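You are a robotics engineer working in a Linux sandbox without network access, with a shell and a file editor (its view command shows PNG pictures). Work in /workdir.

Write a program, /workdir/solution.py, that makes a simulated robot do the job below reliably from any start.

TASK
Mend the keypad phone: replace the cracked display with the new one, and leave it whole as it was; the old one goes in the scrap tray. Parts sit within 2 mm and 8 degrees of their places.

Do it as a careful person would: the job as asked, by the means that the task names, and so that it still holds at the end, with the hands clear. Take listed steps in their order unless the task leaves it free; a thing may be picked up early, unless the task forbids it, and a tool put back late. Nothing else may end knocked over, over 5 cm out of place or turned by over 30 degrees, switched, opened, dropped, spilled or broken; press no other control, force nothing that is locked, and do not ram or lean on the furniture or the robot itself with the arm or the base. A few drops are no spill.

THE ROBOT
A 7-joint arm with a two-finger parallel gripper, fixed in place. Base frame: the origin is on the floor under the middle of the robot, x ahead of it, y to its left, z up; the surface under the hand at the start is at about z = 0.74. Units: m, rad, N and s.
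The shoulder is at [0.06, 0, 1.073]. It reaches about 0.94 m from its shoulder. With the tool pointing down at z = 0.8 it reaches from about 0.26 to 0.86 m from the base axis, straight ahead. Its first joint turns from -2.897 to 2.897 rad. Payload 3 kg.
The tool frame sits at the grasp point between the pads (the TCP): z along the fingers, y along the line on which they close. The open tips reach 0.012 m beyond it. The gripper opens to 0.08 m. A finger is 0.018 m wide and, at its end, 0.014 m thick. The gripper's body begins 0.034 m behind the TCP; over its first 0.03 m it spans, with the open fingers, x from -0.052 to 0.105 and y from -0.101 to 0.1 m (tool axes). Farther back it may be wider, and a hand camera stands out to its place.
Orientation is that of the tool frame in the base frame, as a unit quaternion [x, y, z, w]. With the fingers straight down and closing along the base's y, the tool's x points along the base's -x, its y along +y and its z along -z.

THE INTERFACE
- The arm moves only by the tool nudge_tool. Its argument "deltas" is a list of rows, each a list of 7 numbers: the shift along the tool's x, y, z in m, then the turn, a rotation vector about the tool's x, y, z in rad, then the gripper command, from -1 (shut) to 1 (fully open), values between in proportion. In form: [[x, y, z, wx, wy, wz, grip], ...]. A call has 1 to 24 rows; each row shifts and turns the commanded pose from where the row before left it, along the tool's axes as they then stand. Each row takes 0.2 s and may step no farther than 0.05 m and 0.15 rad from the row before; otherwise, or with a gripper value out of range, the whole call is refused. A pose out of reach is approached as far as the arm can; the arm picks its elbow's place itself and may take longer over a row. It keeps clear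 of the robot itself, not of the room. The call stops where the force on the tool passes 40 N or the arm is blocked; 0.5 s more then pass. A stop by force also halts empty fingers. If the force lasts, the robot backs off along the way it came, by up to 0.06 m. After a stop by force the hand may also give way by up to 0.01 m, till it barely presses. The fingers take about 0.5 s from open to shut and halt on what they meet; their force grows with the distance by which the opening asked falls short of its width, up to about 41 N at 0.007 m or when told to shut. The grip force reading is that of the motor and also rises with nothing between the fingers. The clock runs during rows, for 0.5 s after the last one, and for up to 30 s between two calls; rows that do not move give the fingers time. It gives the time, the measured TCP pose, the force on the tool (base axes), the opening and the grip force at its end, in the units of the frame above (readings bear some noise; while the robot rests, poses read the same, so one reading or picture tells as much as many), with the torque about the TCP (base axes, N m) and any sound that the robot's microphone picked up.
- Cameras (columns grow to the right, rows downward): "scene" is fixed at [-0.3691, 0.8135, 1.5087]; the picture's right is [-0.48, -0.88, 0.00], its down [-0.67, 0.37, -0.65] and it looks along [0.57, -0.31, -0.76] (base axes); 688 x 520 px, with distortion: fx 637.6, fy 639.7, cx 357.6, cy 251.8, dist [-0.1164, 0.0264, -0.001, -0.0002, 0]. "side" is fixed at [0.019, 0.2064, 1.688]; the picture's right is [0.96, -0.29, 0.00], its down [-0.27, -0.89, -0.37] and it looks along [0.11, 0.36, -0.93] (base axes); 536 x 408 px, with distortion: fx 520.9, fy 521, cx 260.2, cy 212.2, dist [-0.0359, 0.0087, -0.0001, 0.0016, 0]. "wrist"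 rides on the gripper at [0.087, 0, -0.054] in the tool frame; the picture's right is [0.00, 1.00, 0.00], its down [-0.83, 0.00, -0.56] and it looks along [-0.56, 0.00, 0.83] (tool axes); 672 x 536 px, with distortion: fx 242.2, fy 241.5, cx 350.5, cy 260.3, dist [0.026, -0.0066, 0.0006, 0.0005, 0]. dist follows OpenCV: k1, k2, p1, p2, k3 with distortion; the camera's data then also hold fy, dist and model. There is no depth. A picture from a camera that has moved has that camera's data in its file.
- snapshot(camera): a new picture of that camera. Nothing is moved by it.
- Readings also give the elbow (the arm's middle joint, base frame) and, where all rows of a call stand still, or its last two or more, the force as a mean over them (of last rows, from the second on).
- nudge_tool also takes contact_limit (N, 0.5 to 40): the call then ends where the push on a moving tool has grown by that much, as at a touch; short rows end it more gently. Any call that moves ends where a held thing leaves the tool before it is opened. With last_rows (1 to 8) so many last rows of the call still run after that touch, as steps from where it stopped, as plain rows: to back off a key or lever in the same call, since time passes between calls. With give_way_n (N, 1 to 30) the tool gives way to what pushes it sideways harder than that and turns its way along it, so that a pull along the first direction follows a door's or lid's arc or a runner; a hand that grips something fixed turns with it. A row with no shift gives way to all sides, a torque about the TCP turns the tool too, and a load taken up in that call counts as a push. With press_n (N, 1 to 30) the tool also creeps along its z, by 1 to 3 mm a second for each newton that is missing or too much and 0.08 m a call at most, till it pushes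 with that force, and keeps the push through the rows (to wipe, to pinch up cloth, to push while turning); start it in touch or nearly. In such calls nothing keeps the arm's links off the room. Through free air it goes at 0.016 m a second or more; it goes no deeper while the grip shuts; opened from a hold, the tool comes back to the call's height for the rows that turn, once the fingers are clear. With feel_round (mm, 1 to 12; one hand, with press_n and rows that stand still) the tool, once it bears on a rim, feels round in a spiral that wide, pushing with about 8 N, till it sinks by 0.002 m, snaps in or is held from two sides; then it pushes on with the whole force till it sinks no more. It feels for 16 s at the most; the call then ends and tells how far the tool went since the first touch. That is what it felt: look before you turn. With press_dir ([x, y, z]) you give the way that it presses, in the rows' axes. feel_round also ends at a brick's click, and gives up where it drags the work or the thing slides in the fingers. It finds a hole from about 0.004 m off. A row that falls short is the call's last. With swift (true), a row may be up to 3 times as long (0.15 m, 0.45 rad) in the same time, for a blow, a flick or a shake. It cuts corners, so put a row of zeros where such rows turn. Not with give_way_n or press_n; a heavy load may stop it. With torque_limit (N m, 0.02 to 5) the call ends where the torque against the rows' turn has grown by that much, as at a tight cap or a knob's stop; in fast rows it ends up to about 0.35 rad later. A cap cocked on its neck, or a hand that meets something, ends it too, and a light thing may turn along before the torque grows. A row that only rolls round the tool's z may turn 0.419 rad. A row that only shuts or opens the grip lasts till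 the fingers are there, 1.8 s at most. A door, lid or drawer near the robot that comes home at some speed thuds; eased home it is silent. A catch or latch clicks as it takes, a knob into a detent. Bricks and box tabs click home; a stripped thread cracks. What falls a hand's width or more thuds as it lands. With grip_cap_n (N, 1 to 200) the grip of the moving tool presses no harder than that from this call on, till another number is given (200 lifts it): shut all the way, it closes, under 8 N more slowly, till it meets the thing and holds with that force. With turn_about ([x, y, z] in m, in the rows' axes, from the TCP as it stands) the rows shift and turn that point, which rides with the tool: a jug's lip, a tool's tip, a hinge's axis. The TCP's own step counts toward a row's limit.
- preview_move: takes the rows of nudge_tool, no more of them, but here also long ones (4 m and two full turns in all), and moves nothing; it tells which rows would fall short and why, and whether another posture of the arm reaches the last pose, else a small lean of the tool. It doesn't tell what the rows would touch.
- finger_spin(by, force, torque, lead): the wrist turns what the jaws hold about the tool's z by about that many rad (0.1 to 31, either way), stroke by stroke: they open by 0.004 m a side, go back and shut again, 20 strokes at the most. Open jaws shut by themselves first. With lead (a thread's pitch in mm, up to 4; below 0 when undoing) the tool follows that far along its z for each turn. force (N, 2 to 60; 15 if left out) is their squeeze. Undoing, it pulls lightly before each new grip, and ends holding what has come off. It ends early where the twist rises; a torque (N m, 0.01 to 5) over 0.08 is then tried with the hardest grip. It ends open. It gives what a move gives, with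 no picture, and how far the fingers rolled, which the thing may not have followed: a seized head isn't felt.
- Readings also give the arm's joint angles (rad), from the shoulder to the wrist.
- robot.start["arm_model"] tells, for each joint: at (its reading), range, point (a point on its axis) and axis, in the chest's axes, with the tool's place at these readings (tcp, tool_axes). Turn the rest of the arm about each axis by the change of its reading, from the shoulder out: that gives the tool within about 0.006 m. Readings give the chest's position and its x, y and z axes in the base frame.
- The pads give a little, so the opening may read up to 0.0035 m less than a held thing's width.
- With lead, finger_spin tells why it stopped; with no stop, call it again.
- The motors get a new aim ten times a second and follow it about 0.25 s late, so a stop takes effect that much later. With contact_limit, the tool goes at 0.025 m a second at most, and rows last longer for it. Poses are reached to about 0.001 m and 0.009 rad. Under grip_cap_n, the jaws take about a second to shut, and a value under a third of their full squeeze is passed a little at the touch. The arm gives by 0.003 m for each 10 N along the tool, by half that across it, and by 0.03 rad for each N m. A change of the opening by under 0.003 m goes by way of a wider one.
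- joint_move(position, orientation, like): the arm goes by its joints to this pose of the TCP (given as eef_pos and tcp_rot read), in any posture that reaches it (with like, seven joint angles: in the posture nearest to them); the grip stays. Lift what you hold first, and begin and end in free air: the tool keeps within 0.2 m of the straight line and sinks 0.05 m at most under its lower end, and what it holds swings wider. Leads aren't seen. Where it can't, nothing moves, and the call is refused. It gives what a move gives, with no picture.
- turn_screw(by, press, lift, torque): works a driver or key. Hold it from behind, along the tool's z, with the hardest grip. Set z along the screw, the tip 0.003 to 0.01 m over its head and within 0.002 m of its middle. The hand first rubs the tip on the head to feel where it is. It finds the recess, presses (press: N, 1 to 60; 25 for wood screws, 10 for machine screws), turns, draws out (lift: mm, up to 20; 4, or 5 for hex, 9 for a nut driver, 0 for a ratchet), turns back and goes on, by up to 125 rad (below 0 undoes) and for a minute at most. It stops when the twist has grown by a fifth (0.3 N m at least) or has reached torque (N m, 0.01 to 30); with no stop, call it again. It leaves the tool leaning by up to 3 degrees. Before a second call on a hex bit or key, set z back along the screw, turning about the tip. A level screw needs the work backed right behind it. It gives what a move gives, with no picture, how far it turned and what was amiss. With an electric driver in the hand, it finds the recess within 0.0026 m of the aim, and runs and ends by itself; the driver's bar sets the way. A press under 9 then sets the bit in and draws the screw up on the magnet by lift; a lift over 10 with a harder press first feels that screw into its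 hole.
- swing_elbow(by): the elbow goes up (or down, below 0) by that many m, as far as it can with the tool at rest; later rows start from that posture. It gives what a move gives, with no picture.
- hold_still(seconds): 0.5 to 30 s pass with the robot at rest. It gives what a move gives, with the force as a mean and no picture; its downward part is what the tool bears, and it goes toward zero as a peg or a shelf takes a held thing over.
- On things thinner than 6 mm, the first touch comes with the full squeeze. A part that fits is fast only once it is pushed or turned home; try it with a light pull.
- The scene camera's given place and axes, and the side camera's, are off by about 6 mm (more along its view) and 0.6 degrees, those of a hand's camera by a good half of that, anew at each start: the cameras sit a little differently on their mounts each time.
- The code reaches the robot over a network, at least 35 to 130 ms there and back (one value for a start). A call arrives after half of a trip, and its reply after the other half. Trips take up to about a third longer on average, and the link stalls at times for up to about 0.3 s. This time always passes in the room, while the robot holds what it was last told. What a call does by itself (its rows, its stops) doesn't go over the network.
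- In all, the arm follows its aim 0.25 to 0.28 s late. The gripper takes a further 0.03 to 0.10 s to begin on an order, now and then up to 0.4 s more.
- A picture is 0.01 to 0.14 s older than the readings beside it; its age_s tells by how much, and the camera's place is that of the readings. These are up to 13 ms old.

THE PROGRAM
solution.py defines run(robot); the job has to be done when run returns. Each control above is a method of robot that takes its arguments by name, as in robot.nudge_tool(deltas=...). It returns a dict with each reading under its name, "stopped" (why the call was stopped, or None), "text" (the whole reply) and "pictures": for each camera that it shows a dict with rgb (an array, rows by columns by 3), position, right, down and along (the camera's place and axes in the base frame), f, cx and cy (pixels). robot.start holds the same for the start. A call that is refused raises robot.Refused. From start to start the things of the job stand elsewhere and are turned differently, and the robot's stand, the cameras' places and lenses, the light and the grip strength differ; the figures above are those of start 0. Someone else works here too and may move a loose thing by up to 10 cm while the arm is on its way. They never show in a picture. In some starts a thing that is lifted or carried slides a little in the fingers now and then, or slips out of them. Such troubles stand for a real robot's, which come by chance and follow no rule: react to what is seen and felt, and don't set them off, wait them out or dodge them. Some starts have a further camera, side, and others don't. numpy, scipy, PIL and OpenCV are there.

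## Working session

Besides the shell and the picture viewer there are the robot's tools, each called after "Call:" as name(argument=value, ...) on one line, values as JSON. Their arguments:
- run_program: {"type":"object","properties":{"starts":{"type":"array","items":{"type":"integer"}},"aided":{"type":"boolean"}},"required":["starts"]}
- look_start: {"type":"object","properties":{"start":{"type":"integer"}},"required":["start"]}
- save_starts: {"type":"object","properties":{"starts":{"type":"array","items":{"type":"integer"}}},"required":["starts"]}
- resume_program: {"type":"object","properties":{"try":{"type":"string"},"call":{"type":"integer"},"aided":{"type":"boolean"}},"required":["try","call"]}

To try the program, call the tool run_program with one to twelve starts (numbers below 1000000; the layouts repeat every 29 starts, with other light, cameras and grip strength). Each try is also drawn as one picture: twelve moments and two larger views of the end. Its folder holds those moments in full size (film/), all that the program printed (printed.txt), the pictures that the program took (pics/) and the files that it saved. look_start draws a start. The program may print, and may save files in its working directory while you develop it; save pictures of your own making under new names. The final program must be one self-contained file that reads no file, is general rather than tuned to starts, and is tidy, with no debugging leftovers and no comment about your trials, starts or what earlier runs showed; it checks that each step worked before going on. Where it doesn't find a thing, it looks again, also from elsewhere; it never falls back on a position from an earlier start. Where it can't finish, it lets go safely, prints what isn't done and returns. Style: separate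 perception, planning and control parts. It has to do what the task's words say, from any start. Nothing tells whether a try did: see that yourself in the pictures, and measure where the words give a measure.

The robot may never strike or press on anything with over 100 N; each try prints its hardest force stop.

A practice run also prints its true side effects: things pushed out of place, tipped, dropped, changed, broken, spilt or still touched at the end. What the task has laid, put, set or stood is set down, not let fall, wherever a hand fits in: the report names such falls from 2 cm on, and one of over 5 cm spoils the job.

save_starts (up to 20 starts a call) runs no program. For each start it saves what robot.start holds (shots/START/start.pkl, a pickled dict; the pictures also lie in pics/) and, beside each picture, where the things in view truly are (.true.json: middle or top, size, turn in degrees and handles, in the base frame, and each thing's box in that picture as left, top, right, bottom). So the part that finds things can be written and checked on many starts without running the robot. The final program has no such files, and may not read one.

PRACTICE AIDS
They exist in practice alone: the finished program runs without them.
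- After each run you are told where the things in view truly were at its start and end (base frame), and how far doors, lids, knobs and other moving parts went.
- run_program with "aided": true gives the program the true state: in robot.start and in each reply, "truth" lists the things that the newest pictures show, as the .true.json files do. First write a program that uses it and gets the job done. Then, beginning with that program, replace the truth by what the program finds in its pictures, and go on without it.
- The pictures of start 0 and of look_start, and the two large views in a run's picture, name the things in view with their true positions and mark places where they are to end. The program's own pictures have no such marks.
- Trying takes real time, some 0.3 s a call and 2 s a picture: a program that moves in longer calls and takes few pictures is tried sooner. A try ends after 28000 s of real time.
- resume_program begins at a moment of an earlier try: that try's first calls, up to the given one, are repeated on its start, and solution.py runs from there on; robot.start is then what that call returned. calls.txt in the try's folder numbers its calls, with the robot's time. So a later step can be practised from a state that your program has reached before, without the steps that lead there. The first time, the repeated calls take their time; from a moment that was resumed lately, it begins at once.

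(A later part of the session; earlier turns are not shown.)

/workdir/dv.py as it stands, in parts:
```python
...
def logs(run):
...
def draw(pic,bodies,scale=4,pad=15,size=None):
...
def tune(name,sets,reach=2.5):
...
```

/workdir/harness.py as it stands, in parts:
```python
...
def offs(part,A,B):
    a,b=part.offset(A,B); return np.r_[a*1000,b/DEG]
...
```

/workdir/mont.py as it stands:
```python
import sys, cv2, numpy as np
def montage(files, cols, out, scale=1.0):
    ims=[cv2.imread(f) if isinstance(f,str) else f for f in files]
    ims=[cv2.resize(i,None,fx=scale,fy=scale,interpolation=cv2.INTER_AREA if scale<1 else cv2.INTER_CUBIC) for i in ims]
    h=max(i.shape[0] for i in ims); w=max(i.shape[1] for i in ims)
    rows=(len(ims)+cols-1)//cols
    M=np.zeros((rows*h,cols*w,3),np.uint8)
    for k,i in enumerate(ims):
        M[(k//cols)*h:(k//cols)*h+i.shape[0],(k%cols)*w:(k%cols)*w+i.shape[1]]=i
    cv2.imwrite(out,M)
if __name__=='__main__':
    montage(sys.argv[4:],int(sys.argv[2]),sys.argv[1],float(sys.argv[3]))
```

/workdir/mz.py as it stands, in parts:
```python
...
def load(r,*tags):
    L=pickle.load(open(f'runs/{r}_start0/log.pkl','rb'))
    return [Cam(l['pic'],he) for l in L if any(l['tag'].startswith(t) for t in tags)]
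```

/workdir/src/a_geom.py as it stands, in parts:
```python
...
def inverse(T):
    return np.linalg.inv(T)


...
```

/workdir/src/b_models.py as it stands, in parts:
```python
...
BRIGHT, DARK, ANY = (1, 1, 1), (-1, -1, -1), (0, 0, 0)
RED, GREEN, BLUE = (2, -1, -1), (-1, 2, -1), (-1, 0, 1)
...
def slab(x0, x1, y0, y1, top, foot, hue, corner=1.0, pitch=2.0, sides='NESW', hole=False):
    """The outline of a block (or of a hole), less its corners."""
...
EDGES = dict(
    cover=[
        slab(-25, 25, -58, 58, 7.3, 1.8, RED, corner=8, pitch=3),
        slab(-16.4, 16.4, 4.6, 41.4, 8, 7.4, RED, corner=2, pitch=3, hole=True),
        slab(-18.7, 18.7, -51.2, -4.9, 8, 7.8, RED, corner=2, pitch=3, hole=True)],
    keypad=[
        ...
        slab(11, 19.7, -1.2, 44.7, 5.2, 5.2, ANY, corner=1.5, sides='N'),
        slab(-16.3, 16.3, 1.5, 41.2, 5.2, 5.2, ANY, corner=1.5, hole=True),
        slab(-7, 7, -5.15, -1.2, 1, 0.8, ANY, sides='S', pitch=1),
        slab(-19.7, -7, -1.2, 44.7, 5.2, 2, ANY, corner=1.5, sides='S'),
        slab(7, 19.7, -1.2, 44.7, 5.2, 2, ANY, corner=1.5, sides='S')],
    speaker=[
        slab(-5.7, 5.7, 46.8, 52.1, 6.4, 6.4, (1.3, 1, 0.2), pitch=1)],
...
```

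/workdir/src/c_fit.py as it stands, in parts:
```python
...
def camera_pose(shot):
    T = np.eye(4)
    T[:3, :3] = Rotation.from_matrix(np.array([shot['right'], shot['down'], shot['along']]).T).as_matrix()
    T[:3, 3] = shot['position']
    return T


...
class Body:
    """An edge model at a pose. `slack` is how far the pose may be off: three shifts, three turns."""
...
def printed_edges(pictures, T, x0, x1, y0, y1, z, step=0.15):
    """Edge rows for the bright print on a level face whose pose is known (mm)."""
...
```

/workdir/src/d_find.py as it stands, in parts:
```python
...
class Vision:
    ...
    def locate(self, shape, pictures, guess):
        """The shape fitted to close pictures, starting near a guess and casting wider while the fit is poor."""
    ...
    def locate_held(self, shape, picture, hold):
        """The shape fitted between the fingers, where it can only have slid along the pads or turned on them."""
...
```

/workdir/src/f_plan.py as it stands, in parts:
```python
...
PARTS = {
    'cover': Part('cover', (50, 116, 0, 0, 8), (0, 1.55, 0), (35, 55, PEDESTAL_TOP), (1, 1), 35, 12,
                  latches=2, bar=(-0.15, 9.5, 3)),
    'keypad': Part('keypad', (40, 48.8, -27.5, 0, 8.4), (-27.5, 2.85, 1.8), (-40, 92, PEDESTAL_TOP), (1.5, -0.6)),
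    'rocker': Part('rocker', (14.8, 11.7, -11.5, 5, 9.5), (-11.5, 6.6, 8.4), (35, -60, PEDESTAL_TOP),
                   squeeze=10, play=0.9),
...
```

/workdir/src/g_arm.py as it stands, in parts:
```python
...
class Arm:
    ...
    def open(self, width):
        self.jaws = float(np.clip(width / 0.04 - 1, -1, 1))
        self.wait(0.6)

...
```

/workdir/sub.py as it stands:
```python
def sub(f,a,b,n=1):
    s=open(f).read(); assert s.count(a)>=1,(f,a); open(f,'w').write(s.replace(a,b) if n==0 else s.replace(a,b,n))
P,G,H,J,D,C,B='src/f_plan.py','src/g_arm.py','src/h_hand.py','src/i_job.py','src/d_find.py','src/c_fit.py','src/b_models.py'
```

```bash
cd /workdir; awk '/== install keypad/{n++} n>=1' runs/028_start124/dev.txt | grep -v "truth" | cut -c1-170 | head -48; echo; awk '/== install frame/{n++} n>=1' runs/028_start114/dev.txt | grep -v truth | cut -c1-170 | head -40
```

```text
== install keypad #221 t=387.3 pic 48
   locate keypad vs guess [ 0.04 -0.15  0.17 -0.09  0.06 -0.08] m 0.94 s 1.00 [325.62 574.24 761.55  -0.12   0.19] 
   locate rocker vs guess [-0.06  0.02 -0.24  2.7  -0.16 -0.12] m 1.00 s 1.00 [325.58 591.18 762.82  -0.24   2.7 ] 
   grasp #234 miss [-0.41  0.25  0.35 -0.08  0.08  0.  ] [325.4 576.1 767.6] F [0.13, -0.05, 0.2] op 0.0392 18.4   t 408.7
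   held keypad vs prior [-0.03 -1.36  1.25 -0.48 -0.2   0.38] m 0.59 op 0.0392 room -0.67
   held keypad vs prior [ 0.02 -0.04  0.01  0.   -0.09 -0.08] m 0.65 op 0.0392 room -0.71
The keypad: it sits too high in the fingers to be seated; trying again.
== recover keypad #240 t=417.6 pic 52
   lay [325.41 604.82 754.23   0.08  -0.2   -0.11] miss [-0.69 -0.41 -1.44  0.2  -0.09  0.13] #246
== install keypad #248 t=431.0 pic 52
   locate keypad vs guess [-0.19  0.98 -0.99 -0.13 -0.18 -0.28] m 0.93 s 1.00 [325.14 577.12 761.47  -0.39   0.22] 
   locate rocker vs guess [ 0.13 -0.24 -0.19  2.18  0.01 -0.19] m 1.00 s 1.00 [325.38 593.85 762.77  -0.57   2.06] 
   grasp #261 miss [ 1.22 -0.24  0.15  0.    0.16  0.26] [325.4 577.3 767.8] F [0.42, 0.03, 0.04] op 0.0389 18.2   t 451.1
   held keypad vs prior [-0.17 -1.46  1.37 -0.48  0.52  0.87] m 0.58 op 0.0389 room -0.72
   held keypad vs prior [ 0.01 -0.06  0.03  0.05  0.09  0.01] m 0.63 op 0.0389 room -0.78
The keypad: it sits too high in the fingers to be seated; trying again.
== recover keypad #267 t=460.0 pic 56
   lay [324.46 604.2  754.44  -0.03  -0.12  -0.09] miss [-0.08  0.49 -1.71  0.12  0.02  0.12] #273
== install keypad #275 t=473.5 pic 56
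   locate keypad vs guess [ 0.29  1.76 -1.27 -0.08 -0.13 -0.69] m 0.93 s 1.00 [324.67 577.27 761.5   -0.78   0.15] 
   locate rocker vs guess [ 0.06 -0.25 -0.25  2.59  0.01  0.09] m 1.00 s 1.00 [324.95 593.94 762.75  -0.69   2.52] 
   grasp #288 miss [-0.29  0.1  -0.35 -0.   -0.16 -0.1 ] [324.6 579.  768.3] F [-0.07, -0.07, 0.02] op 0.039 18.0   t 493.6
   held keypad vs prior [0.08 0.25 0.02 0.58 0.06 0.15] m 0.63 op 0.039 room 1.27
   held keypad vs prior [ 0.05 -0.02  0.01  0.16 -0.03  0.07] m 0.61 op 0.039 room 1.25
      slide [ 0.29 -0.01  0.94  2.13  1.9   0.05] F [-1.96  2.03  2.37]
      slide [0.09 0.28 0.14 0.26 0.04 0.06] F [-2.66  3.37  2.14]
      slide [ 0.11  0.3   0.04  0.34 -0.04  0.06] F [-4.13  2.42  6.02]
   tuck 1 True #304
== install keypad #307 t=523.9 pic 60
   locate keypad vs phone [ 0.13 -0.29  0.28  0.17  0.06  0.04] m 0.90 s 1.00  
== install_rider rocker #311 t=528.9 pic 62
   locate rocker vs phone [ 0.26 -1.02  0.34  1.58 -0.03  0.08] m 0.89 s 1.00  
      slide [  0.17 -11.13  21.95   0.08  -0.08  -0.16] F [ 0.54 -0.12  1.34]
   rub #323
   locate rocker vs phone [-0.51  0.24  0.12  0.25  0.09 -0.41] m 0.91 s 1.00  
== make_fast frame #327 t=558.7 pic 66
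== install cover #327 t=558.7 pic 66
   locate cover vs guess [-0.1   0.14  0.07 -0.04  0.28  0.01] m 0.96 s 1.00 [400.53 539.01 760.57  -0.13   0.31] 
   grasp #342 miss [-0.49  0.14 -0.35  0.24 -0.08  0.17] [400.4 539.7 767. ] F [0.12, 0.08, 0.24] op 0.0494 31.3   t 582.0
   held cover vs prior [-0.02  0.02  0.12  0.3   0.13  0.17] m 0.92 op 0.0494 room 1.68
   held cover vs prior [ 0.04 -0.02 -0.03 -0.01  0.02  0.02] m 0.88 op 0.0494 room 1.70
      slide [-0.25 -0.01  1.6  -0.52  1.93  0.02] F [0.82 3.11 1.86]
      #353 9 {'press_n': 2.5} [519.8 500.1 783.9] F [1.64, 4.52, 1.58] op 0.0494 31.3  snap t 598.6
      slide [-0.33  0.13 -0.01  0.45 -0.17  0.03] F [1.64 4.52 1.58]
      slide [-0.33  0.23 -0.01  0.45 -0.17  0.03] F [-2.74 -0.79 12.05]
   tuck 1 True #354
== install cover #357 t=605.6 pic 70
   locate cover vs phone [-0.14 -0.04  0.18  0.2  -0.08 -0.04] m 0.88 s 0.99  

== install frame #185 t=313.5 pic 40
   locate frame vs guess [-0.07 -0.07 -0.08  0.19  0.21  0.08] m 0.93 s 1.00 [264.99 387.38 750.     0.49   0.91] 
   locate speaker vs guess [ 0.03  0.15  0.28  0.94  0.15 -0.06] m 1.00 s 1.00 [264.77 417.16 751.34   0.43   0.06] 
   grasp #203 miss [-0.05 -0.35  0.25 -0.16 -0.    0.09] [265.3 389.8 758.5] F [0.11, 0.16, 0.11] op 0.0389 18.9   t 341.0
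   held frame vs prior [-0.06  0.32  0.07 -0.15  0.23 -0.08] m 0.95 op 0.0389 room 1.13
   held frame vs prior [ 0.01 -0.05  0.05 -0.12  0.07 -0.04] m 0.95 op 0.0389 room 1.03
      slide [-1.08 -0.15  1.13 -1.74  1.6  -0.09] F [1.53 1.58 2.21]
      #214 11 {'press_n': 2.5} [420.2 521.  783.2] F [2.24, 3.13, 2.9] op 0.0389 19.4  snap t 359.6
      slide [ 0.    0.07 -0.17  0.05 -0.02  0.07] F [2.24 3.13 2.9 ]
      slide [-0.03  0.11 -0.27  0.21  0.14 -0.01] F [-1.19  0.35 11.88]
   tuck 1 True #215
== install frame #218 t=366.4 pic 44
   locate frame vs phone [-0.3  -0.37  0.82 -0.78 -0.12  0.08] m 0.87 s 1.00  
   locate speaker vs phone [-0.01 -0.36  0.77 -0.11 -0.13 -0.09] m 1.00 s 1.00  
   grasp #231 miss [ 0.7  -0.35 -0.05  0.32  0.   -0.07] [420.2 520.7 783.8] F [0.0, -0.02, 0.15] op 0.039 18.9   t 388.7
      #232 8  [419.1 521.4 790.2] F [0.2, -0.5, 0.2] op 0.039 18.5  pop t 390.9
   held frame vs prior [-0.07  0.06  0.05 -0.15  0.14 -0.24] m 0.87 op 0.039 room 1.48
   held frame vs prior [-0.01 -0.05  0.07 -0.11 -0.2   0.01] m 0.93 op 0.039 room 1.42
      slide [-0.57 -0.15  1.22 -2.05  1.88 -0.04] F [0.68 0.38 2.16]
      #241 11 {'press_n': 2.5} [420.1 520.5 783.5] F [2.91, 5.17, 2.74] op 0.039 18.8  snap t 403.3
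      slide [-0.22  0.08 -0.17  0.15  0.02 -0.05] F [2.91 5.17 2.74]
      slide [-0.22  0.08 -0.37  0.15  0.02 -0.05] F [-0.9  -0.68 12.61]
   tuck 1 True #242
== install frame #245 t=410.1 pic 48
   locate frame vs phone [-0.29  0.51 -0.43  0.36  0.71  0.16] m 0.85 s 1.00  
== install_rider speaker #249 t=415.2 pic 50
   locate speaker vs phone [ 0.24  0.12  0.39  0.13 -0.04 -0.03] m 1.00 s 1.00  
== install keypad #253 t=423.8 pic 52
   locate keypad vs guess [ 0.   -0.32  0.15 -0.15 -0.06 -0.05] m 0.96 s 1.00 [225.   576.28 761.22  -0.07   0.23] 
   locate rocker vs guess [-0.06  0.01 -0.19  0.69 -0.34  0.3 ] m 0.99 s 1.00 [224.93 593.39 762.54   0.23   0.87] 
   grasp #270 miss [ 1.08 -0.1  -0.35  0.08  0.08  0.04] [225.1 576.4 768.4] F [0.03, -0.19, -0.1] op 0.0392 18.9   t 449.8
   held keypad vs prior [-0.08  0.63  0.03  0.48  0.69  0.04] m 0.85 op 0.0392 room 1.08
   held keypad vs prior [-0.01  0.02  0.02  0.11  0.08  0.02] m 0.84 op 0.0392 room 1.02
      slide [0.27 0.18 1.2  1.97 1.99 0.08] F [-1.08  2.81  2.57]
      slide [ 0.48 -0.02 -0.17  0.11  0.13  0.08] F [-3.57  3.18  2.75]
      slide [ 0.4  -0.   -0.27  0.19  0.04  0.08] F [-2.13  1.32  5.74]
   tuck 1 True #283
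== install keypad #286 t=477.1 pic 56
   locate keypad vs phone [ 0.47 -0.33  0.32 -0.14  0.08  0.08] m 0.95 s 1.00  
== install_rider rocker #290 t=482.2 pic 58
```

```bash
cd /workdir; cat > t19.py <<'E'
from dv import *
V,P,st=logs('028_start114'); L=pickle.load(open('runs/028_start114/log.pkl','rb'))
for i in range(42,52):
    l=L[i]; T=camera_pose(l['pic'])@inverse(V.mount.given)
    print(i,l['tag'],l['pic']['position'],l['pic'].get('age_s'),np.array(l['state']['eef_pos'])*1000,(T[:3,3]-l['state']['eef_pos'])*1000,[k for k in l['pic']][:20] if i==42 else '')
for i in (44,45,48,49):
    b=Body(V.shapes['frame'],st['phone'],(0.003,0.003,0,0,0,0.05)); fit([b],[P[i]],(3,2,2)); print(i,offs(PARTS['frame'],st['phone'],b.pose),b.match)
V,P,st=logs('028_start124')
ims=[]
for i in (50,51,58):
    p=P[i]; hold=inverse(PARTS['keypad'].grip); b=V.locate_held('keypad',p,hold); print(p.tag,b.match,offs(PARTS['keypad'],p.tool@hold,b.pose))
    ims.append(draw(p,[b],size=520))
montage(ims,3,'v/m.png')
E
python t19.py
```

```text
42 install frame [0.27 0.3  0.82] 0.047 [264.8 389.6 768.5] [-0.86 -0.47 -0.19] ['position', 'right', 'down', 'along', 'f', 'cx', 'cy', 'fy', 'dist', 'model', 'age_s', 'rgb']
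43 install frame [0.42 0.43 0.85] 0.018 [420.8 520.7 794.2] [-0.96 -0.4  -0.2 ] 
44 install frame [0.38 0.46 0.87] 0.045 [425.9 531.8 815.2] [-0.76  0.01 -0.59] 
45 install frame [0.46 0.46 0.87] 0.049 [414.3 531.4 815.5] [-0.67 -0.6  -0.72] 
46 install frame [0.42 0.43 0.85] 0.033 [419.9 520.9 794.3] [-0.66 -0.28 -0.23] 
47 install frame [0.42 0.43 0.85] 0.034 [421.1 519.9 794.4] [-1.15 -0.26 -0.5 ] 
48 install frame [0.38 0.45 0.87] 0.046 [426.3 530.9 814.9] [-0.78  0.04 -0.38] 
49 install frame [0.46 0.46 0.87] 0.026 [414.6 531.9 814.9] [-1.14 -0.91 -0.4 ] 
50 install_rider speaker [0.38 0.49 0.87] 0.028 [425.8 564.8 814.6] [-0.96 -0.22 -0.5 ] 
51 install_rider speaker [0.45 0.49 0.87] 0.029 [413.7 565.3 815.1] [-0.97 -0.52 -0.47] 
44 [-0.18  0.23  0.    0.    0.    0.12] 0.7710843373493976
45 [-0.66  0.12  0.    0.    0.    0.01] 0.9036144578313253
48 [-0.27  0.3   0.    0.    0.    0.06] 0.7771084337349398
49 [-0.02  0.17  0.    0.    0.    0.05] 0.9216867469879518
install keypad 0.5803921568627451 [ 0.19  0.77  0.01  0.37 -0.86 -0.4 ]
install keypad 0.615686274509804 [ 0.23  0.85  0.02  0.91 -0.86 -0.12]
install keypad 0.6181102362204725 [ 0.08 -0.62  0.02  0.28  0.25  0.3 ]
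```

View /workdir/v/m.png

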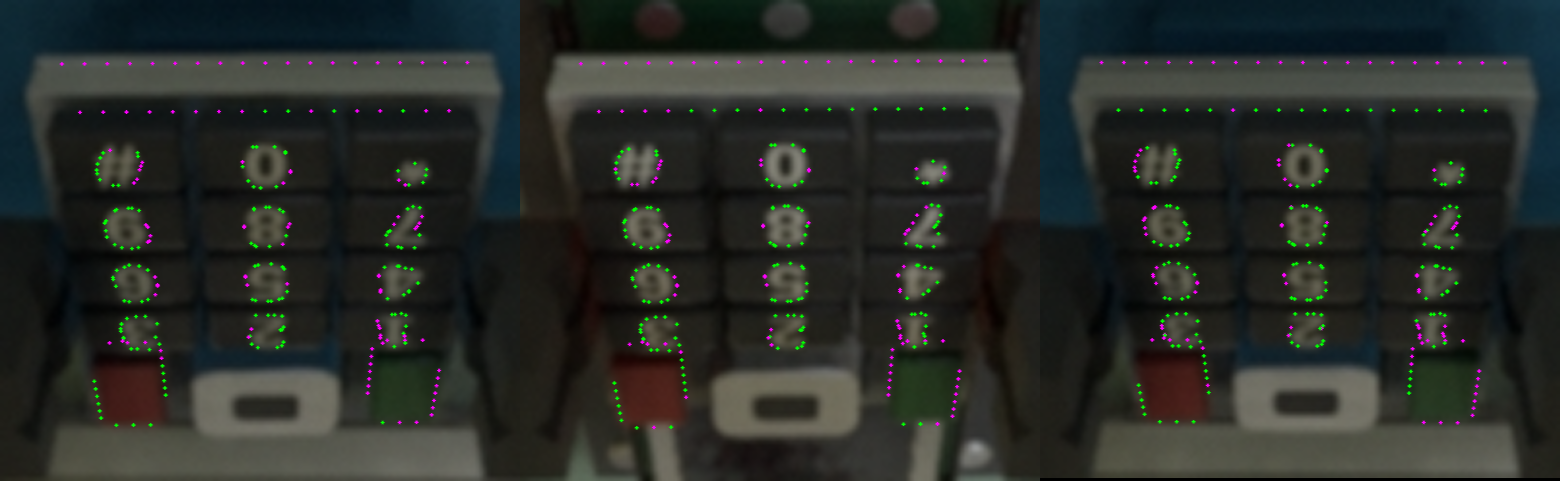

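```bash
cd /workdir; grep -A6 "== install_rider speaker" runs/028_start123/dev.txt | cut -c1-150; awk '/== scrap old/{n++} n>=1' runs/028_start118/dev.txt | grep -v "slide\|tray" | cut -c1-210 | head -62
```

```text
== install_rider speaker #237 t=389.9 pic 46
   locate speaker vs phone [-0.91  0.31  0.18  0.06  1.41 -2.67] m 1.00 s 1.00  
      truth ear speaker ([0.52, 0.499, 0.775], -2.0, 3, [0.772, 0.777])
      slide [ 0.54 49.59 18.75 -0.08 -0.08 -0.17] F [ 0.56 -0.04  1.27]
   rub #249
   locate speaker vs phone [-0.3   0.09 -0.13 -0.45  0.62 -0.62] m 1.00 s 1.00  
      truth ear speaker ([0.52, 0.499, 0.774], -1.0, 0, [0.772, 0.776])
== scrap old display #115 t=208.8 pic 26
   locate display vs phone [-0.11 -0.04  0.22 -0.02  0.08  0.04] m 0.95 s 1.00  crack 39.8
      truth cracked display ([0.27, 0.571, 0.772], 0.0, 0, [0.77, 0.774])
   grasp #129 miss [-0.26 -0.27  0.45  0.24 -0.24 -0.26] [270.3 571.2 783.8] F [-0.13, 0.13, 0.06] op 0.035 19.4   t 231.4
   held display vs prior [-0.17  0.14  0.04 -0.01  0.01  0.1 ] m 0.93 op 0.035 room 0.15
      #135 11 {'contact_limit': 2} [425.6 606.  768.7] F [0.6, 0.1, 0.2] op 0.0186 0.0 stopped in row 8: the held thing left the tool; the commanded pose is now the measured one  t 240.7
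The old display: it slipped in the fingers; trying again.
== recover old display #135 t=240.7 pic 31
== scrap old display #140 t=247.2 pic 31
   locate display vs guess [ 1.3  -3.12 -5.66 -4.12  0.23 -0.02] m 0.69 s 1.00 [426.97 602.74 753.27  -0.08   4.12] crack 38.0
      truth cracked display ([0.425, 0.605, 0.746], 0.0, 0, [0.744, 0.748])
== install new display #146 t=254.5 pic 34
   locate display vs guess [-0.09  0.04  0.18  0.57 -0.09  0.18] m 1.00 s 1.00 [457.22 487.66 757.4   -5.63   0.1 ] crack 4.3
      truth new display ([0.457, 0.488, 0.755], -6.0, 0, [0.753, 0.757])
   grasp #162 miss [ 0.54  0.08  0.05  0.08  0.08 -0.03] [457.1 487.2 767.2] F [-0.09, 0.11, -0.02] op 0.0352 18.9   t 281.8
   held display vs prior [-0.1  -0.    0.03  0.27 -0.16 -0.09] m 0.96 op 0.0352 room 0.48
      #166 13  [362.5 530.1 790.2] F [0.2, 0.6, -1.0] op 0.0205 0.1 stopped in row 8: the held thing left the tool; the commanded pose is now the measured one  t 287.8
The new display: it slipped in the fingers; trying again.
== recover new display #166 t=287.8 pic 37
== install new display #171 t=293.8 pic 37
   locate display vs guess [ 3.74 -3.05 -0.13 11.31  9.14 -0.03] m 0.16 s 1.00 [367.74 525.19 773.99  -3.12  14.55] crack 6.5
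      truth new display ([0.374, 0.524, 0.742], -3.0, 0, [0.74, 0.744])
   candidates display [(0.93, [425, 605, 748], 0, 0), (0.92, [374, 524, 744], -3, 0), (0.63, [418, 598, 755], 10, 11), (0.59, [425, 585, 748], 0, 0)]
   locate display vs guess [-0.02  0.13 -0.51  0.32 -0.15 -0.03] m 0.92 s 1.00 [374.11 523.95 743.92  -3.2    0.39] crack 3.0
      truth new display ([0.374, 0.524, 0.742], -3.0, 0, [0.74, 0.744])
   grasp #194 miss [ 1.02  0.21 -0.05  0.17  0.16  0.13] [373.8 522.8 754.3] F [0.13, -0.14, -0.2] op 0.0351 20.7   t 333.5
   held display vs prior [-0.13  0.19  0.04  0.4   0.14  0.02] m 0.98 op 0.0351 room 0.56
   held display vs prior [-0.01 -0.06  0.04 -0.02 -0.02  0.06] m 0.98 op 0.0351 room 0.53
   tuck 1 True #206
== install new display #209 t=358.3 pic 43
   locate display vs phone [ 0.16 -0.47  0.29 -0.13  0.17  0.05] m 0.95 s 1.00  crack 3.4
      truth new display ([0.27, 0.571, 0.772], 0.0, 0, [0.77, 0.774])
== install frame #213 t=363.4 pic 45
   locate frame vs guess [-0.13 -0.13  0.19 -0.02 -0.02  0.02] m 0.93 s 1.00 [114.53 436.74 750.17   0.46   0.95] 
      truth display frame ([0.115, 0.442, 0.748], 0.0, 0, [0.745, 0.75])
   locate speaker vs guess [ 0.06  0.12  0.22  0.41  0.02 -0.09] m 1.00 s 1.00 [114.33 466.53 751.45   0.37   0.57] 
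      truth ear speaker ([0.114, 0.467, 0.749], 0.0, 0, [0.747, 0.751])
   grasp #224 miss [ 0.19  0.21 -0.15 -0.    0.    0.06] [114.3 438.9 759.1] F [-0.09, -0.09, -0.01] op 0.039 19.5   t 383.6
   held frame vs prior [ 0.09  0.45  0.06  0.23 -0.99  0.24] m 0.82 op 0.039 room 1.27
   held frame vs prior [-0.02 -0.06  0.05 -0.18 -0.17 -0.16] m 0.90 op 0.039 room 1.19
      #236 9 {'press_n': 12} [270.4 571.2 783.7] F [-2.63, -1.02, 12.26] op 0.039 19.8  snap t 404.6
   tuck 1 True #236
== install frame #239 t=409.0 pic 49
   locate frame vs phone [-0.07 -0.    0.32  0.27 -0.4  -0.08] m 0.83 s 1.00  
      truth display frame ([0.27, 0.574, 0.773], 0.0, 0, [0.77, 0.775])
== install_rider speaker #243 t=414.2 pic 51
   locate speaker vs phone [ 1.85  0.47  0.55 -0.07 -1.45  2.06] m 1.00 s 1.00  
      truth ear speaker ([0.272, 0.599, 0.775], 2.0, 3, [0.772, 0.777])
   rub #255
   locate speaker vs phone [ 0.31 -0.13  0.3  -0.3   0.05 -0.25] m 1.00 s 1.00  
      truth ear speaker ([0.271, 0.599, 0.774], 0.0, 0, [0.772, 0.776])
== install keypad #259 t=446.9 pic 55
   locate keypad vs guess [ 0.   -0.1   0.04 -0.1  -0.06  0.02] m 0.96 s 1.00 [ 74.54 625.59 761.98  -0.1    0.49] 
      truth keypad ([0.075, 0.627, 0.757], 0.0, 0, [0.753, 0.761])
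   locate rocker vs guess [ 0.14 -0.11 -0.07  1.07  0.12  0.03] m 1.00 s 1.00 [ 74.7  642.54 763.34  -0.07   0.79] 
      truth menu rocker ([0.075, 0.643, 0.76], 0.0, 0, [0.758, 0.763])
   grasp #276 miss [-0.67 -0.29 -0.15 -0.08 -0.08  0.09] [ 74.8 627.7 768.4] F [-0.18, -0.04, -0.07] op 0.0392 19.5   t 473.1
   held keypad vs prior [-0.12  0.51  0.02  0.06 -0.    0.1 ] m 0.86 op 0.0392 room 1.17
   held keypad vs prior [ 0.02 -0.04  0.01 -0.07 -0.07 -0.05] m 0.89 op 0.0392 room 1.14
   tuck 1 True #289
== install keypad #292 t=499.5 pic 59
   locate keypad vs phone [ 0.54 -0.32  0.23 -0.08  0.04  0.03] m 0.95 s 1.00  
```

```bash
cd /workdir; python - <<'E'
import glob,re,collections,numpy as np
M=collections.defaultdict(list)
for f in glob.glob('runs/02[01378]*/dev.txt'):
    tag=''
    for l in open(f):
        if l.startswith('=='): tag=' '.join(l.split('#')[0].split()[1:])
        m=re.match(r'   (locate|held) (\w+) vs (\w+) .*? m ([\d.]+)',l)
        if m: M[m[1],m[2],m[3]].append((float(m[4]),f[5:-8],tag))
for k,v in sorted(M.items()):
    v.sort(); print(k,len(v),'p50',v[len(v)//2][0],[(a,b[:3]+b[9:]) for a,b,c in v[:6]])
E
```

```text
('held', 'cover', 'prior') 57 p50 0.91 [(0.79, '02716'), (0.83, '0234'), (0.85, '0239'), (0.85, '028111'), (0.86, '028122'), (0.87, '02310')]
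('held', 'display', 'prior') 58 p50 0.91 [(0.81, '0234'), (0.81, '028123'), (0.82, '02310'), (0.82, '028111'), (0.83, '028124'), (0.84, '0234')]
('held', 'frame', 'prior') 59 p50 0.92 [(0.82, '028118'), (0.82, '028124'), (0.83, '028124'), (0.84, '0234'), (0.84, '0234'), (0.85, '028122')]
('held', 'keypad', 'prior') 63 p50 0.85 [(0.58, '028124'), (0.59, '028124'), (0.61, '028124'), (0.62, '028124'), (0.63, '028124'), (0.63, '028124')]
('held', 'speaker', 'prior') 2 p50 1.0 [(1.0, '02310'), (1.0, '02310')]
('locate', 'cover', 'guess') 38 p50 0.94 [(0.9, '02310'), (0.91, '02718'), (0.92, '0234'), (0.92, '028114'), (0.93, '02323'), (0.93, '028109')]
('locate', 'cover', 'phone') 38 p50 0.9 [(0.86, '02718'), (0.87, '02721'), (0.88, '0239'), (0.88, '028119'), (0.88, '028120'), (0.88, '028122')]
('locate', 'display', 'guess') 41 p50 0.94 [(0.16, '028118'), (0.69, '028118'), (0.86, '028114'), (0.87, '02718'), (0.87, '028119'), (0.87, '028124')]
('locate', 'display', 'phone') 38 p50 0.95 [(0.89, '02720'), (0.91, '02310'), (0.91, '028122'), (0.92, '02310'), (0.92, '02718'), (0.92, '02718')]
('locate', 'frame', 'guess') 38 p50 0.94 [(0.77, '028120'), (0.92, '02720'), (0.92, '028124'), (0.93, '02310'), (0.93, '02323'), (0.93, '0234')]
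('locate', 'frame', 'phone') 39 p50 0.87 [(0.78, '028120'), (0.79, '028124'), (0.8, '02720'), (0.83, '028118'), (0.84, '0239'), (0.84, '028120')]
('locate', 'keypad', 'guess') 41 p50 0.95 [(0.16, '0234'), (0.93, '02721'), (0.93, '028124'), (0.93, '028124'), (0.94, '02310'), (0.94, '0234')]
('locate', 'keypad', 'phone') 39 p50 0.94 [(0.83, '028124'), (0.88, '0234'), (0.88, '028120'), (0.9, '028120'), (0.9, '028124'), (0.92, '02716')]
('locate', 'rocker', 'guess') 40 p50 1.0 [(0.98, '028119'), (0.99, '028114'), (0.99, '028117'), (0.99, '028117'), (1.0, '02310'), (1.0, '02310')]
('locate', 'rocker', 'phone') 36 p50 1.0 [(0.89, '028124'), (0.91, '028124'), (0.93, '028119'), (0.95, '0234'), (0.96, '028114'), (0.96, '028119')]
('locate', 'speaker', 'guess') 38 p50 1.0 [(0.98, '028120'), (1.0, '02310'), (1.0, '02310'), (1.0, '02323'), (1.0, '02323'), (1.0, '0234')]
('locate', 'speaker', 'phone') 23 p50 1.0 [(1.0, '02310'), (1.0, '02310'), (1.0, '02323'), (1.0, '0234'), (1.0, '0239'), (1.0, '02716')]
```

```bash
cd /workdir; grep -n "locate frame" runs/028_start120/dev.txt | cut -c1-150; cat > t19.py <<'E'
from dv import *
V,P,st=logs('028_start120')
ims=[]
idx=[i for i,p in enumerate(P) if 'frame' in p.tag]; print(idx,[P[i].tag for i in idx])
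aside=st['rest']@PARTS['frame'].aside
for i,g in ((idx[0],st['phone']),(idx[3],aside),(idx[-2],st['phone'])):
    b=V.locate('frame',P[i:i+2],g); print(i,b.match,offs(PARTS['frame'],g,b.pose))
    ims+=[draw(p,[b],size=500) for p in P[i:i+2]]
montage(ims[::2]+ims[1::2],3,'v/m.png')
E
python t19.py
```

```text
29:   locate frame vs phone [ 0.02 -0.47  0.4  -0.37 -0.26 -0.14] m 0.84 s 1.00  
36:   locate frame vs guess [-0.02 -0.85  0.38 -1.01 -0.03 -0.21] m 0.93 s 1.00 [414.56 336.62 749.99  -0.36   1.01] 
66:   locate frame vs guess [ 0.11  0.34 -0.07  0.12 -0.03  0.04] m 0.77 s 1.00 [414.67 336.95 749.91  -0.33   0.89] 
79:   locate frame vs phone [-0.14 -0.06  0.02 -0.07 -0.51  0.09] m 0.78 s 1.00  
[21, 22, 23, 24, 25, 40, 41, 42, 43, 44, 45] ['set_aside frame', 'set_aside frame', 'set_aside frame', 'set_aside frame', 'set_aside frame', 'install frame', 'install frame', 'install frame', 'install frame', 'install frame', 'install frame']
21 0.8403614457831325 [ 0.02 -0.47  0.4  -0.37 -0.26 -0.14]
24 0.9307228915662651 [-0.27 -0.46  0.23 -1.01 -0.03 -0.45]
44 0.7801204819277109 [-0.14 -0.06  0.02 -0.07 -0.51  0.1 ]
```

View /workdir/v/m.png

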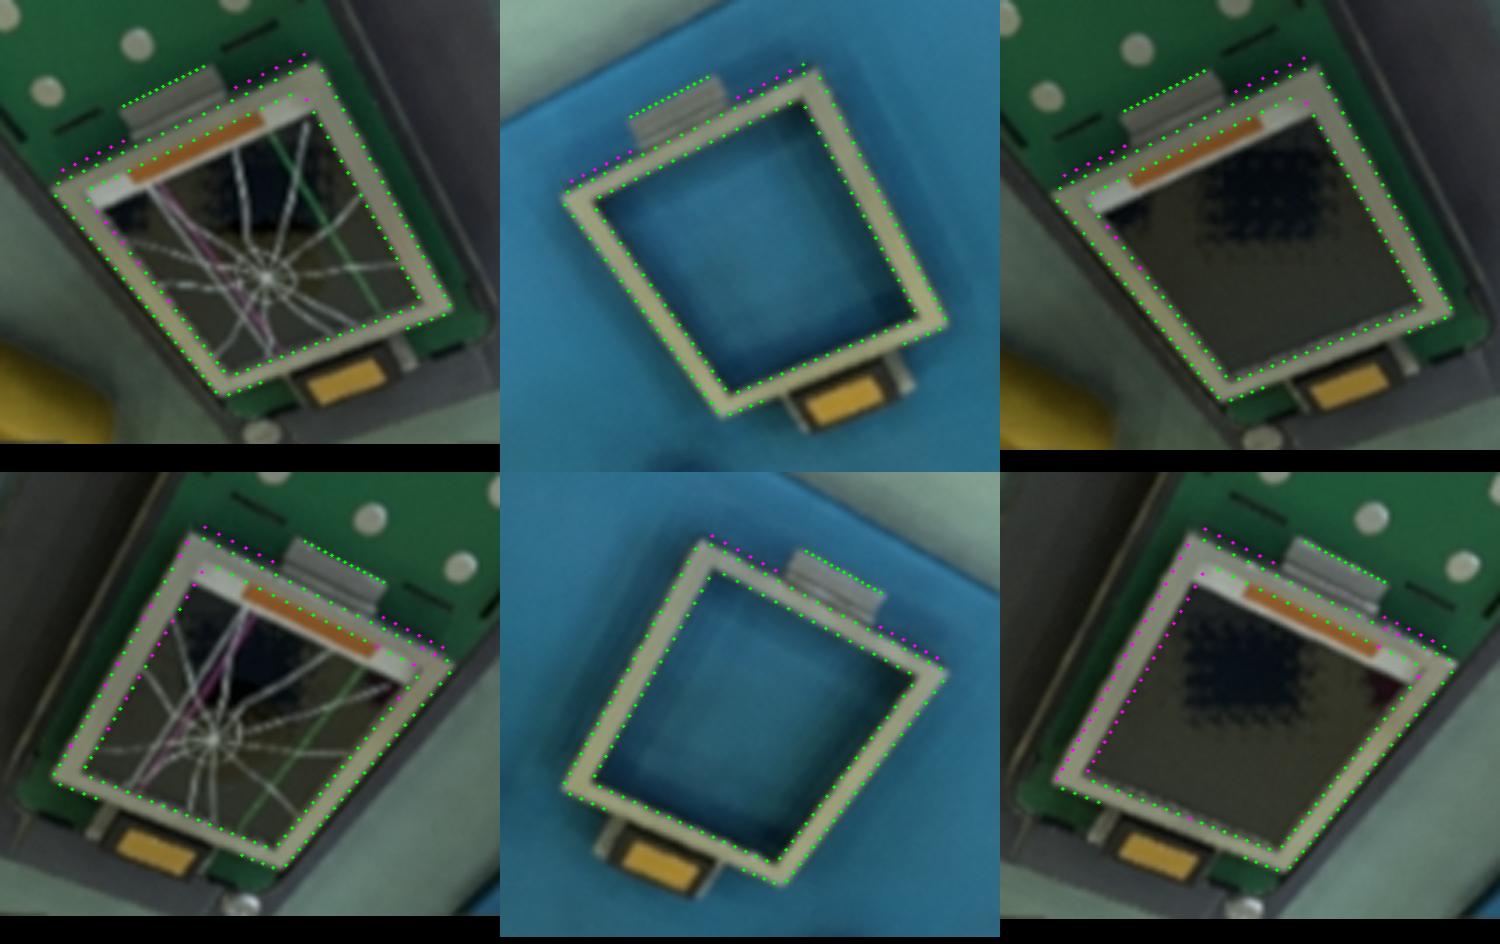

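```bash
cd /workdir; cat > t20.py <<'E'
from dv import *
S={k:[] for k in ('seat','aside','held','kheld','kseat')}
for d in sorted(glob.glob('runs/02[78]*')):
    if '116' in d: continue
    V,P,st=logs(d[5:])
    idx=[i for i,p in enumerate(P) if p.tag=='set_aside frame']
    S['seat'].append((V.locate('frame',P[idx[0]:idx[0]+2],st['phone']).pose,P[idx[0]:idx[0]+2]))
    S['aside'].append((V.locate('frame',P[idx[3]:idx[3]+2],st['rest']@PARTS['frame'].aside).pose,P[idx[3]:idx[3]+2]))
    S['held'].append((V.locate_held('frame',P[idx[2]],inverse(PARTS['frame'].grip)).pose,[P[idx[2]]]))
    idx=[i for i,p in enumerate(P) if p.tag=='set_aside keypad']
    S['kseat'].append((V.locate('keypad',P[idx[0]:idx[0]+2],st['phone']).pose,P[idx[0]:idx[0]+2]))
    S['kheld'].append((V.locate_held('keypad',P[idx[2]],inverse(PARTS['keypad'].grip)).pose,[P[idx[2]]]))
for k in S: print('--',k); tune('keypad' if k[0]=='k' else 'frame',S[k],reach=2.5 if 'held' not in k else 4)
E
python t20.py
```

```text
-- seat
frame 0 S d,top,foot [-0.03  0.05  0.  ] n back/front 570 0 inl 0.87 0.00 str 32 0
frame 0 E d,top,foot [ 0.14 -0.08  0.  ] n back/front 660 0 inl 0.97 0.00 str 47 0
frame 0 W d,top,foot [ 0.07 -0.1   0.  ] n back/front 660 0 inl 1.00 0.00 str 45 0
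frame 1 N d,top,foot [-0.18 -0.17  0.  ] n back/front 120 0 inl 0.97 0.00 str 48 0
frame 2 N d,top,foot [-0.22 -0.18  0.  ] n back/front 120 0 inl 0.97 0.00 str 51 0
frame 3 N d,top,foot [-0.1  -0.11  0.  ] n back/front 480 0 inl 0.96 0.00 str 18 0
frame 3 S d,top,foot [-0.09 -0.05  0.  ] n back/front 480 0 inl 0.96 0.00 str 35 0
frame 3 E d,top,foot [-0.19  0.12  0.  ] n back/front 570 0 inl 0.95 0.00 str 36 0
frame 3 W d,top,foot [-0.22 -0.37  0.  ] n back/front 570 0 inl 0.71 0.00 str 33 0
frame 4 S d,top,foot [-0.    0.    0.17] n back/front 0 390 inl 0.00 0.95 str 0 27
frame 5 S d,top,foot [-0.19  0.    0.1 ] n back/front 0 180 inl 0.00 0.26 str 0 13
frame 6 S d,top,foot [-0.16  0.    0.03] n back/front 0 180 inl 0.00 0.26 str 0 6
-- aside
frame 0 S d,top,foot [-0.05  0.06  0.  ] n back/front 570 0 inl 0.95 0.00 str 36 0
frame 0 E d,top,foot [ 0.11 -0.07  0.  ] n back/front 660 0 inl 0.99 0.00 str 42 0
frame 0 W d,top,foot [ 0.1  -0.11  0.  ] n back/front 660 0 inl 1.00 0.00 str 37 0
frame 1 N d,top,foot [-0.06 -0.05  0.  ] n back/front 120 0 inl 0.97 0.00 str 40 0
frame 2 N d,top,foot [-0.12 -0.05  0.  ] n back/front 120 0 inl 0.97 0.00 str 44 0
frame 3 N d,top,foot [-0.21  0.24  0.  ] n back/front 480 0 inl 0.98 0.00 str 39 0
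frame 3 S d,top,foot [ 0.   -0.01  0.  ] n back/front 480 0 inl 1.00 0.00 str 51 0
frame 3 E d,top,foot [-0.17 -0.15  0.  ] n back/front 570 0 inl 1.00 0.00 str 49 0
frame 3 W d,top,foot [-0.21 -0.31  0.  ] n back/front 570 0 inl 1.00 0.00 str 44 0
frame 4 S d,top,foot [-0.1   0.   -0.02] n back/front 0 390 inl 0.00 0.95 str 0 20
frame 5 S d,top,foot [-0.95  0.    0.7 ] n back/front 0 180 inl 0.00 0.94 str 0 40
frame 6 S d,top,foot [-0.98  0.    0.63] n back/front 0 180 inl 0.00 0.94 str 0 38
-- held
frame 0 S d,top,foot [0.07 0.17 0.  ] n back/front 285 0 inl 0.82 0.00 str 22 0
frame 0 E d,top,foot [ 0.01 -0.02  0.  ] n back/front 194 0 inl 0.65 0.00 str 19 0
frame 0 W d,top,foot [0.01 0.07 0.  ] n back/front 192 0 inl 0.69 0.00 str 17 0
frame 1 N d,top,foot [-0.02 -0.07  0.  ] n back/front 60 0 inl 0.57 0.00 str 12 0
frame 2 N d,top,foot [-0.05 -0.08  0.  ] n back/front 60 0 inl 0.57 0.00 str 12 0
frame 3 N d,top,foot [-0.11  0.08  0.  ] n back/front 240 0 inl 0.95 0.00 str 41 0
frame 3 S d,top,foot [-0.04  0.    0.  ] n back/front 240 0 inl 1.00 0.00 str 32 0
frame 3 E d,top,foot [-0.16 -0.22  0.  ] n back/front 285 0 inl 0.87 0.00 str 32 0
frame 3 W d,top,foot [-0.19 -0.32  0.  ] n back/front 285 0 inl 0.85 0.00 str 32 0
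frame 4 S d,top,foot [ 0.    0.   -0.07] n back/front 0 195 inl 0.00 0.86 str 0 13
frame 5 S d,top,foot [0.12 0.   0.01] n back/front 0 90 inl 0.00 0.52 str 0 19
frame 6 S d,top,foot [ 0.11  0.   -0.03] n back/front 0 90 inl 0.00 0.63 str 0 16
-- kheld
keypad 0 N d,top,foot [-0.09 -0.11  0.  ] n back/front 45 0 inl 0.78 0.00 str 5 0
keypad 0 S d,top,foot [-0.    0.    0.01] n back/front 0 45 inl 0.00 0.00 str 0 0
keypad 0 E d,top,foot [-0.21  0.    0.06] n back/front 0 105 inl 0.00 0.56 str 0 4
keypad 0 W d,top,foot [ 0.06 -0.02  0.  ] n back/front 101 0 inl 0.84 0.00 str 4 0
keypad 1 N d,top,foot [-0.07 -0.07  0.  ] n back/front 45 0 inl 0.96 0.00 str 11 0
keypad 1 S d,top,foot [-0.47  0.    0.71] n back/front 0 45 inl 0.00 0.27 str 0 5
keypad 1 E d,top,foot [ 0.05 -0.08  0.  ] n back/front 94 0 inl 0.99 0.00 str 8 0
keypad 1 W d,top,foot [-0.07  0.    0.31] n back/front 0 105 inl 0.00 0.65 str 0 8
keypad 2 S d,top,foot [ 0.14  0.   -0.02] n back/front 0 255 inl 0.00 0.58 str 0 42
keypad 3 S d,top,foot [ 0.26  0.   -0.3 ] n back/front 0 285 inl 0.00 0.79 str 0 54
-- kseat
keypad 0 N d,top,foot [-0.11 -0.21  0.  ] n back/front 90 0 inl 0.98 0.00 str 10 0
keypad 0 S d,top,foot [-0.05  0.    0.03] n back/front 0 90 inl 0.00 0.19 str 0 5
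keypad 0 E d,top,foot [-0.12  0.68  1.67] n back/front 105 105 inl 0.97 0.96 str 9 6
keypad 0 W d,top,foot [0.09 0.05 0.21] n back/front 105 105 inl 0.98 0.98 str 8 9
keypad 1 N d,top,foot [ 0.06 -0.02  0.  ] n back/front 90 0 inl 0.83 0.00 str 12 0
keypad 1 S d,top,foot [ 0.12  0.   -0.11] n back/front 0 90 inl 0.00 0.38 str 0 9
keypad 1 E d,top,foot [ 0.07 -0.13 -0.05] n back/front 105 105 inl 1.00 0.92 str 17 14
keypad 1 W d,top,foot [-0.07  0.55  1.28] n back/front 105 105 inl 0.96 0.83 str 16 13
keypad 2 S d,top,foot [ 0.01  0.   -0.22] n back/front 0 510 inl 0.00 0.85 str 0 44
keypad 3 S d,top,foot [-0.01  0.   -0.22] n back/front 0 570 inl 0.00 0.92 str 0 28
```

```bash
cd /workdir; cat > t21.py <<'E'
from dv import *
R=[]
for d in sorted(glob.glob('runs/02[78]*')):
    if '116' in d: continue
    V,P,st=logs(d[5:]); R.append((V,[p for p in P if p.tag=='set_aside frame'],[p for p in P if p.tag=='install frame'],st))
def model(hx,hn,hf,sf,ox=19.7,on=44.7):
    m=[slab(-ox, ox, -1.2, on, 5.2, 5.2, ANY, corner=1.5, sides='ESW'),
        slab(-ox, -11, -1.2, on, 5.2, 5.2, ANY, corner=1.5, sides='N'),
        slab(11, ox, -1.2, on, 5.2, 5.2, ANY, corner=1.5, sides='N'),
        slab(-hx, hx, 1.5, hn, 5.2, hf, ANY, corner=1.5, hole=True),
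        slab(-7, 7, -5.15, -1.2, 1, 0.8, ANY, sides='S', pitch=1)]
    if sf: m+=[slab(-19.7, -7, -1.2, 44.7, 5.2, sf, ANY, corner=1.5, sides='S'),slab(7, 19.7, -1.2, 44.7, 5.2, sf, ANY, corner=1.5, sides='S')]
    return np.vstack(m)
F=PARTS['frame']
for args in ((16.3,41.2,5.2,2),(16.3,41.2,5.2,0),(16.45,41.3,5.2,0),(16.45,41.3,4.7,0),(16.45,41.3,4.7,0,19.8,44.6),(16.4,41.3,4.4,0,19.8,44.6)):
    seat,aside,held=[],[],[]
    for V,A,I,st in R:
        V.shapes['frame']=model(*args)
        for pics in (A[:2],I[-2:]):
            b=V.locate('frame',pics,st['phone']); seat.append(np.r_[offs(F,st['phone'],b.pose),b.match])
        g=st['rest']@F.aside
        for pics in (A[3:5],I[:2]):
            b=V.locate('frame',pics,g); aside.append(np.r_[offs(F,g,b.pose),b.match])
        for p in (A[2],I[2],I[3]):
            b=V.locate_held('frame',p,inverse(F.grip)); held.append(np.r_[offs(F,p.tool@inverse(F.grip),b.pose),b.match])
    print(args)
    for k,v in (('seat',seat),('aside',aside),('held',held)):
        v=np.array(v); print('  ',k,'mean',v.mean(0),'sd',v.std(0),'min m %.2f'%v[:,6].min())
E
python t21.py
```

```text
(16.3, 41.2, 5.2, 2)
   seat mean [-0.11 -0.16  0.21 -0.17 -0.13  0.04  0.88] sd [0.14 0.22 0.22 0.24 0.28 0.13 0.04] min m 0.78
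   aside mean [-0.   -0.34  0.18 -0.85 -0.18 -0.    0.94] sd [0.79 0.71 0.16 0.14 0.12 0.2  0.03] min m 0.77
   held mean [-0.06  0.11  0.04 -0.1  -0.08 -0.04  0.91] sd [0.08 0.63 0.04 0.22 0.41 0.15 0.04] min m 0.81
(16.3, 41.2, 5.2, 0)
   seat mean [-0.11 -0.17  0.22 -0.16 -0.15  0.04  0.92] sd [0.13 0.2  0.2  0.24 0.24 0.12 0.04] min m 0.84
   aside mean [-0.   -0.36  0.19 -0.81 -0.18 -0.    1.  ] sd [0.79 0.71 0.16 0.18 0.12 0.2  0.02] min m 0.92
   held mean [-0.06  0.13  0.04 -0.12 -0.08 -0.04  0.91] sd [0.08 0.64 0.04 0.22 0.39 0.16 0.04] min m 0.81
(16.45, 41.3, 5.2, 0)
   seat mean [-0.06 -0.24  0.26 -0.36 -0.11  0.05  0.96] sd [0.13 0.16 0.15 0.19 0.28 0.12 0.03] min m 0.90
   aside mean [-0.   -0.32  0.04 -0.87 -0.05  0.02  1.  ] sd [0.79 0.71 0.18 0.19 0.1  0.21 0.01] min m 0.92
   held mean [-0.06  0.15 -0.   -0.17 -0.04 -0.01  0.93] sd [0.08 0.63 0.05 0.21 0.41 0.12 0.04] min m 0.82
(16.45, 41.3, 4.7, 0)
   seat mean [-0.07 -0.05  0.3   0.38 -0.09  0.05  0.9 ] sd [0.13 0.18 0.19 0.34 0.17 0.11 0.04] min m 0.82
   aside mean [ 0.01 -0.28  0.29 -0.35 -0.12 -0.01  0.99] sd [0.79 0.72 0.17 0.2  0.12 0.2  0.01] min m 0.93
   held mean [-0.06  0.46  0.07  0.63 -0.09 -0.02  0.85] sd [0.08 0.64 0.03 0.24 0.39 0.17 0.04] min m 0.75
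(16.45, 41.3, 4.7, 0, 19.8, 44.6)
   seat mean [-0.06  0.01  0.19  0.43 -0.07  0.05  0.92] sd [0.13 0.17 0.17 0.29 0.16 0.11 0.04] min m 0.84
   aside mean [ 0.01 -0.22  0.17 -0.28 -0.16 -0.01  1.  ] sd [0.79 0.72 0.2  0.18 0.12 0.2  0.02] min m 0.91
   held mean [-0.06  0.47  0.06  0.64 -0.09 -0.03  0.86] sd [0.08 0.63 0.04 0.23 0.39 0.14 0.05] min m 0.77
(16.4, 41.3, 4.4, 0, 19.8, 44.6)
   seat mean [-0.07  0.11  0.16  0.78 -0.04  0.08  0.88] sd [0.13 0.2  0.18 0.7  0.17 0.13 0.02] min m 0.80
   aside mean [ 0.01 -0.11  0.17  0.16 -0.21 -0.01  0.97] sd [0.79 0.73 0.22 0.29 0.14 0.2  0.03] min m 0.90
   held mean [-0.07  0.69  0.09  1.16 -0.07 -0.01  0.8 ] sd [0.11 0.64 0.02 0.24 0.39 0.19 0.05] min m 0.67
```

```bash
cd /workdir; python - <<'E'
from sub import *
sub(B,'''        slab(-16.3, 16.3, 1.5, 41.2, 5.2, 5.2, ANY, corner=1.5, hole=True),
        slab(-7, 7, -5.15, -1.2, 1, 0.8, ANY, sides='S', pitch=1),
        slab(-19.7, -7, -1.2, 44.7, 5.2, 2, ANY, corner=1.5, sides='S'),
        slab(7, 19.7, -1.2, 44.7, 5.2, 2, ANY, corner=1.5, sides='S')],
''','''        slab(-16.45, 16.45, 1.5, 41.3, 5.2, 5.2, ANY, corner=1.5, hole=True),
        slab(-7, 7, -5.15, -1.2, 1, 0.8, ANY, sides='S', pitch=1)],
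''')
E
cat > t22.py <<'E'
from dv import *
R=[]
for d in sorted(glob.glob('runs/02[78]*')):
    if '116' in d: continue
    V,P,st=logs(d[5:]); R.append((V,P,[p for p in P if p.tag=='set_aside keypad'],[p for p in P if p.tag=='install keypad'],st))
F=PARTS['keypad']
def model(foot,sides): return [slab(-17.8, -11.1, -17.3, -5.8, 8.4, foot, GREEN, corner=1.5, pitch=1.5,sides=sides),
        slab(11.1, 17.8, -17.3, -5.8, 8.4, foot, RED, corner=1.5, pitch=1.5,sides=sides)]+EDGES['keypad'][2:]
for sel,shrink,foot,sides in ((slice(0,11),0,6,'NESW'),(slice(1,8),0,6,'NESW'),(slice(1,8),0.1,6.5,'NEW'),(slice(0,11),0.15,6.5,'NEW'),(slice(1,8),0.18,6.5,'NEW')):
    seat,aside,held=[],[],[]
    for V,P,A,I,st in R:
        dg=printed_edges(P[sel], st['phone'], -17, 17, -50, -20, 8.7); dg[:,:2]-=shrink*MM*dg[:,4:6]
        V.shapes['keypad']=np.vstack(model(foot,sides)+[dg])
        for pics in (A[:2],I[-2:]):
            b=V.locate('keypad',pics,st['phone']); seat.append(np.r_[offs(F,st['phone'],b.pose),b.match])
        g=st['rest']@F.aside
        for pics in (A[3:5],):
            b=V.locate('keypad',pics,g); aside.append(np.r_[offs(F,g,b.pose),b.match])
        for p in (A[2],I[2],I[3]):
            b=V.locate_held('keypad',p,inverse(F.grip)); held.append(np.r_[offs(F,p.tool@inverse(F.grip),b.pose),b.match])
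    print(sel,shrink,foot,sides)
    for k,v in (('seat',seat),('aside',aside),('held',held)):
        v=np.array(v); print('  ',k,'mean',v.mean(0),'sd',v.std(0),'min m %.2f'%v[:,6].min())
E
python t22.py
```

```text
bash:  6421 Killed                     python t22.py
```

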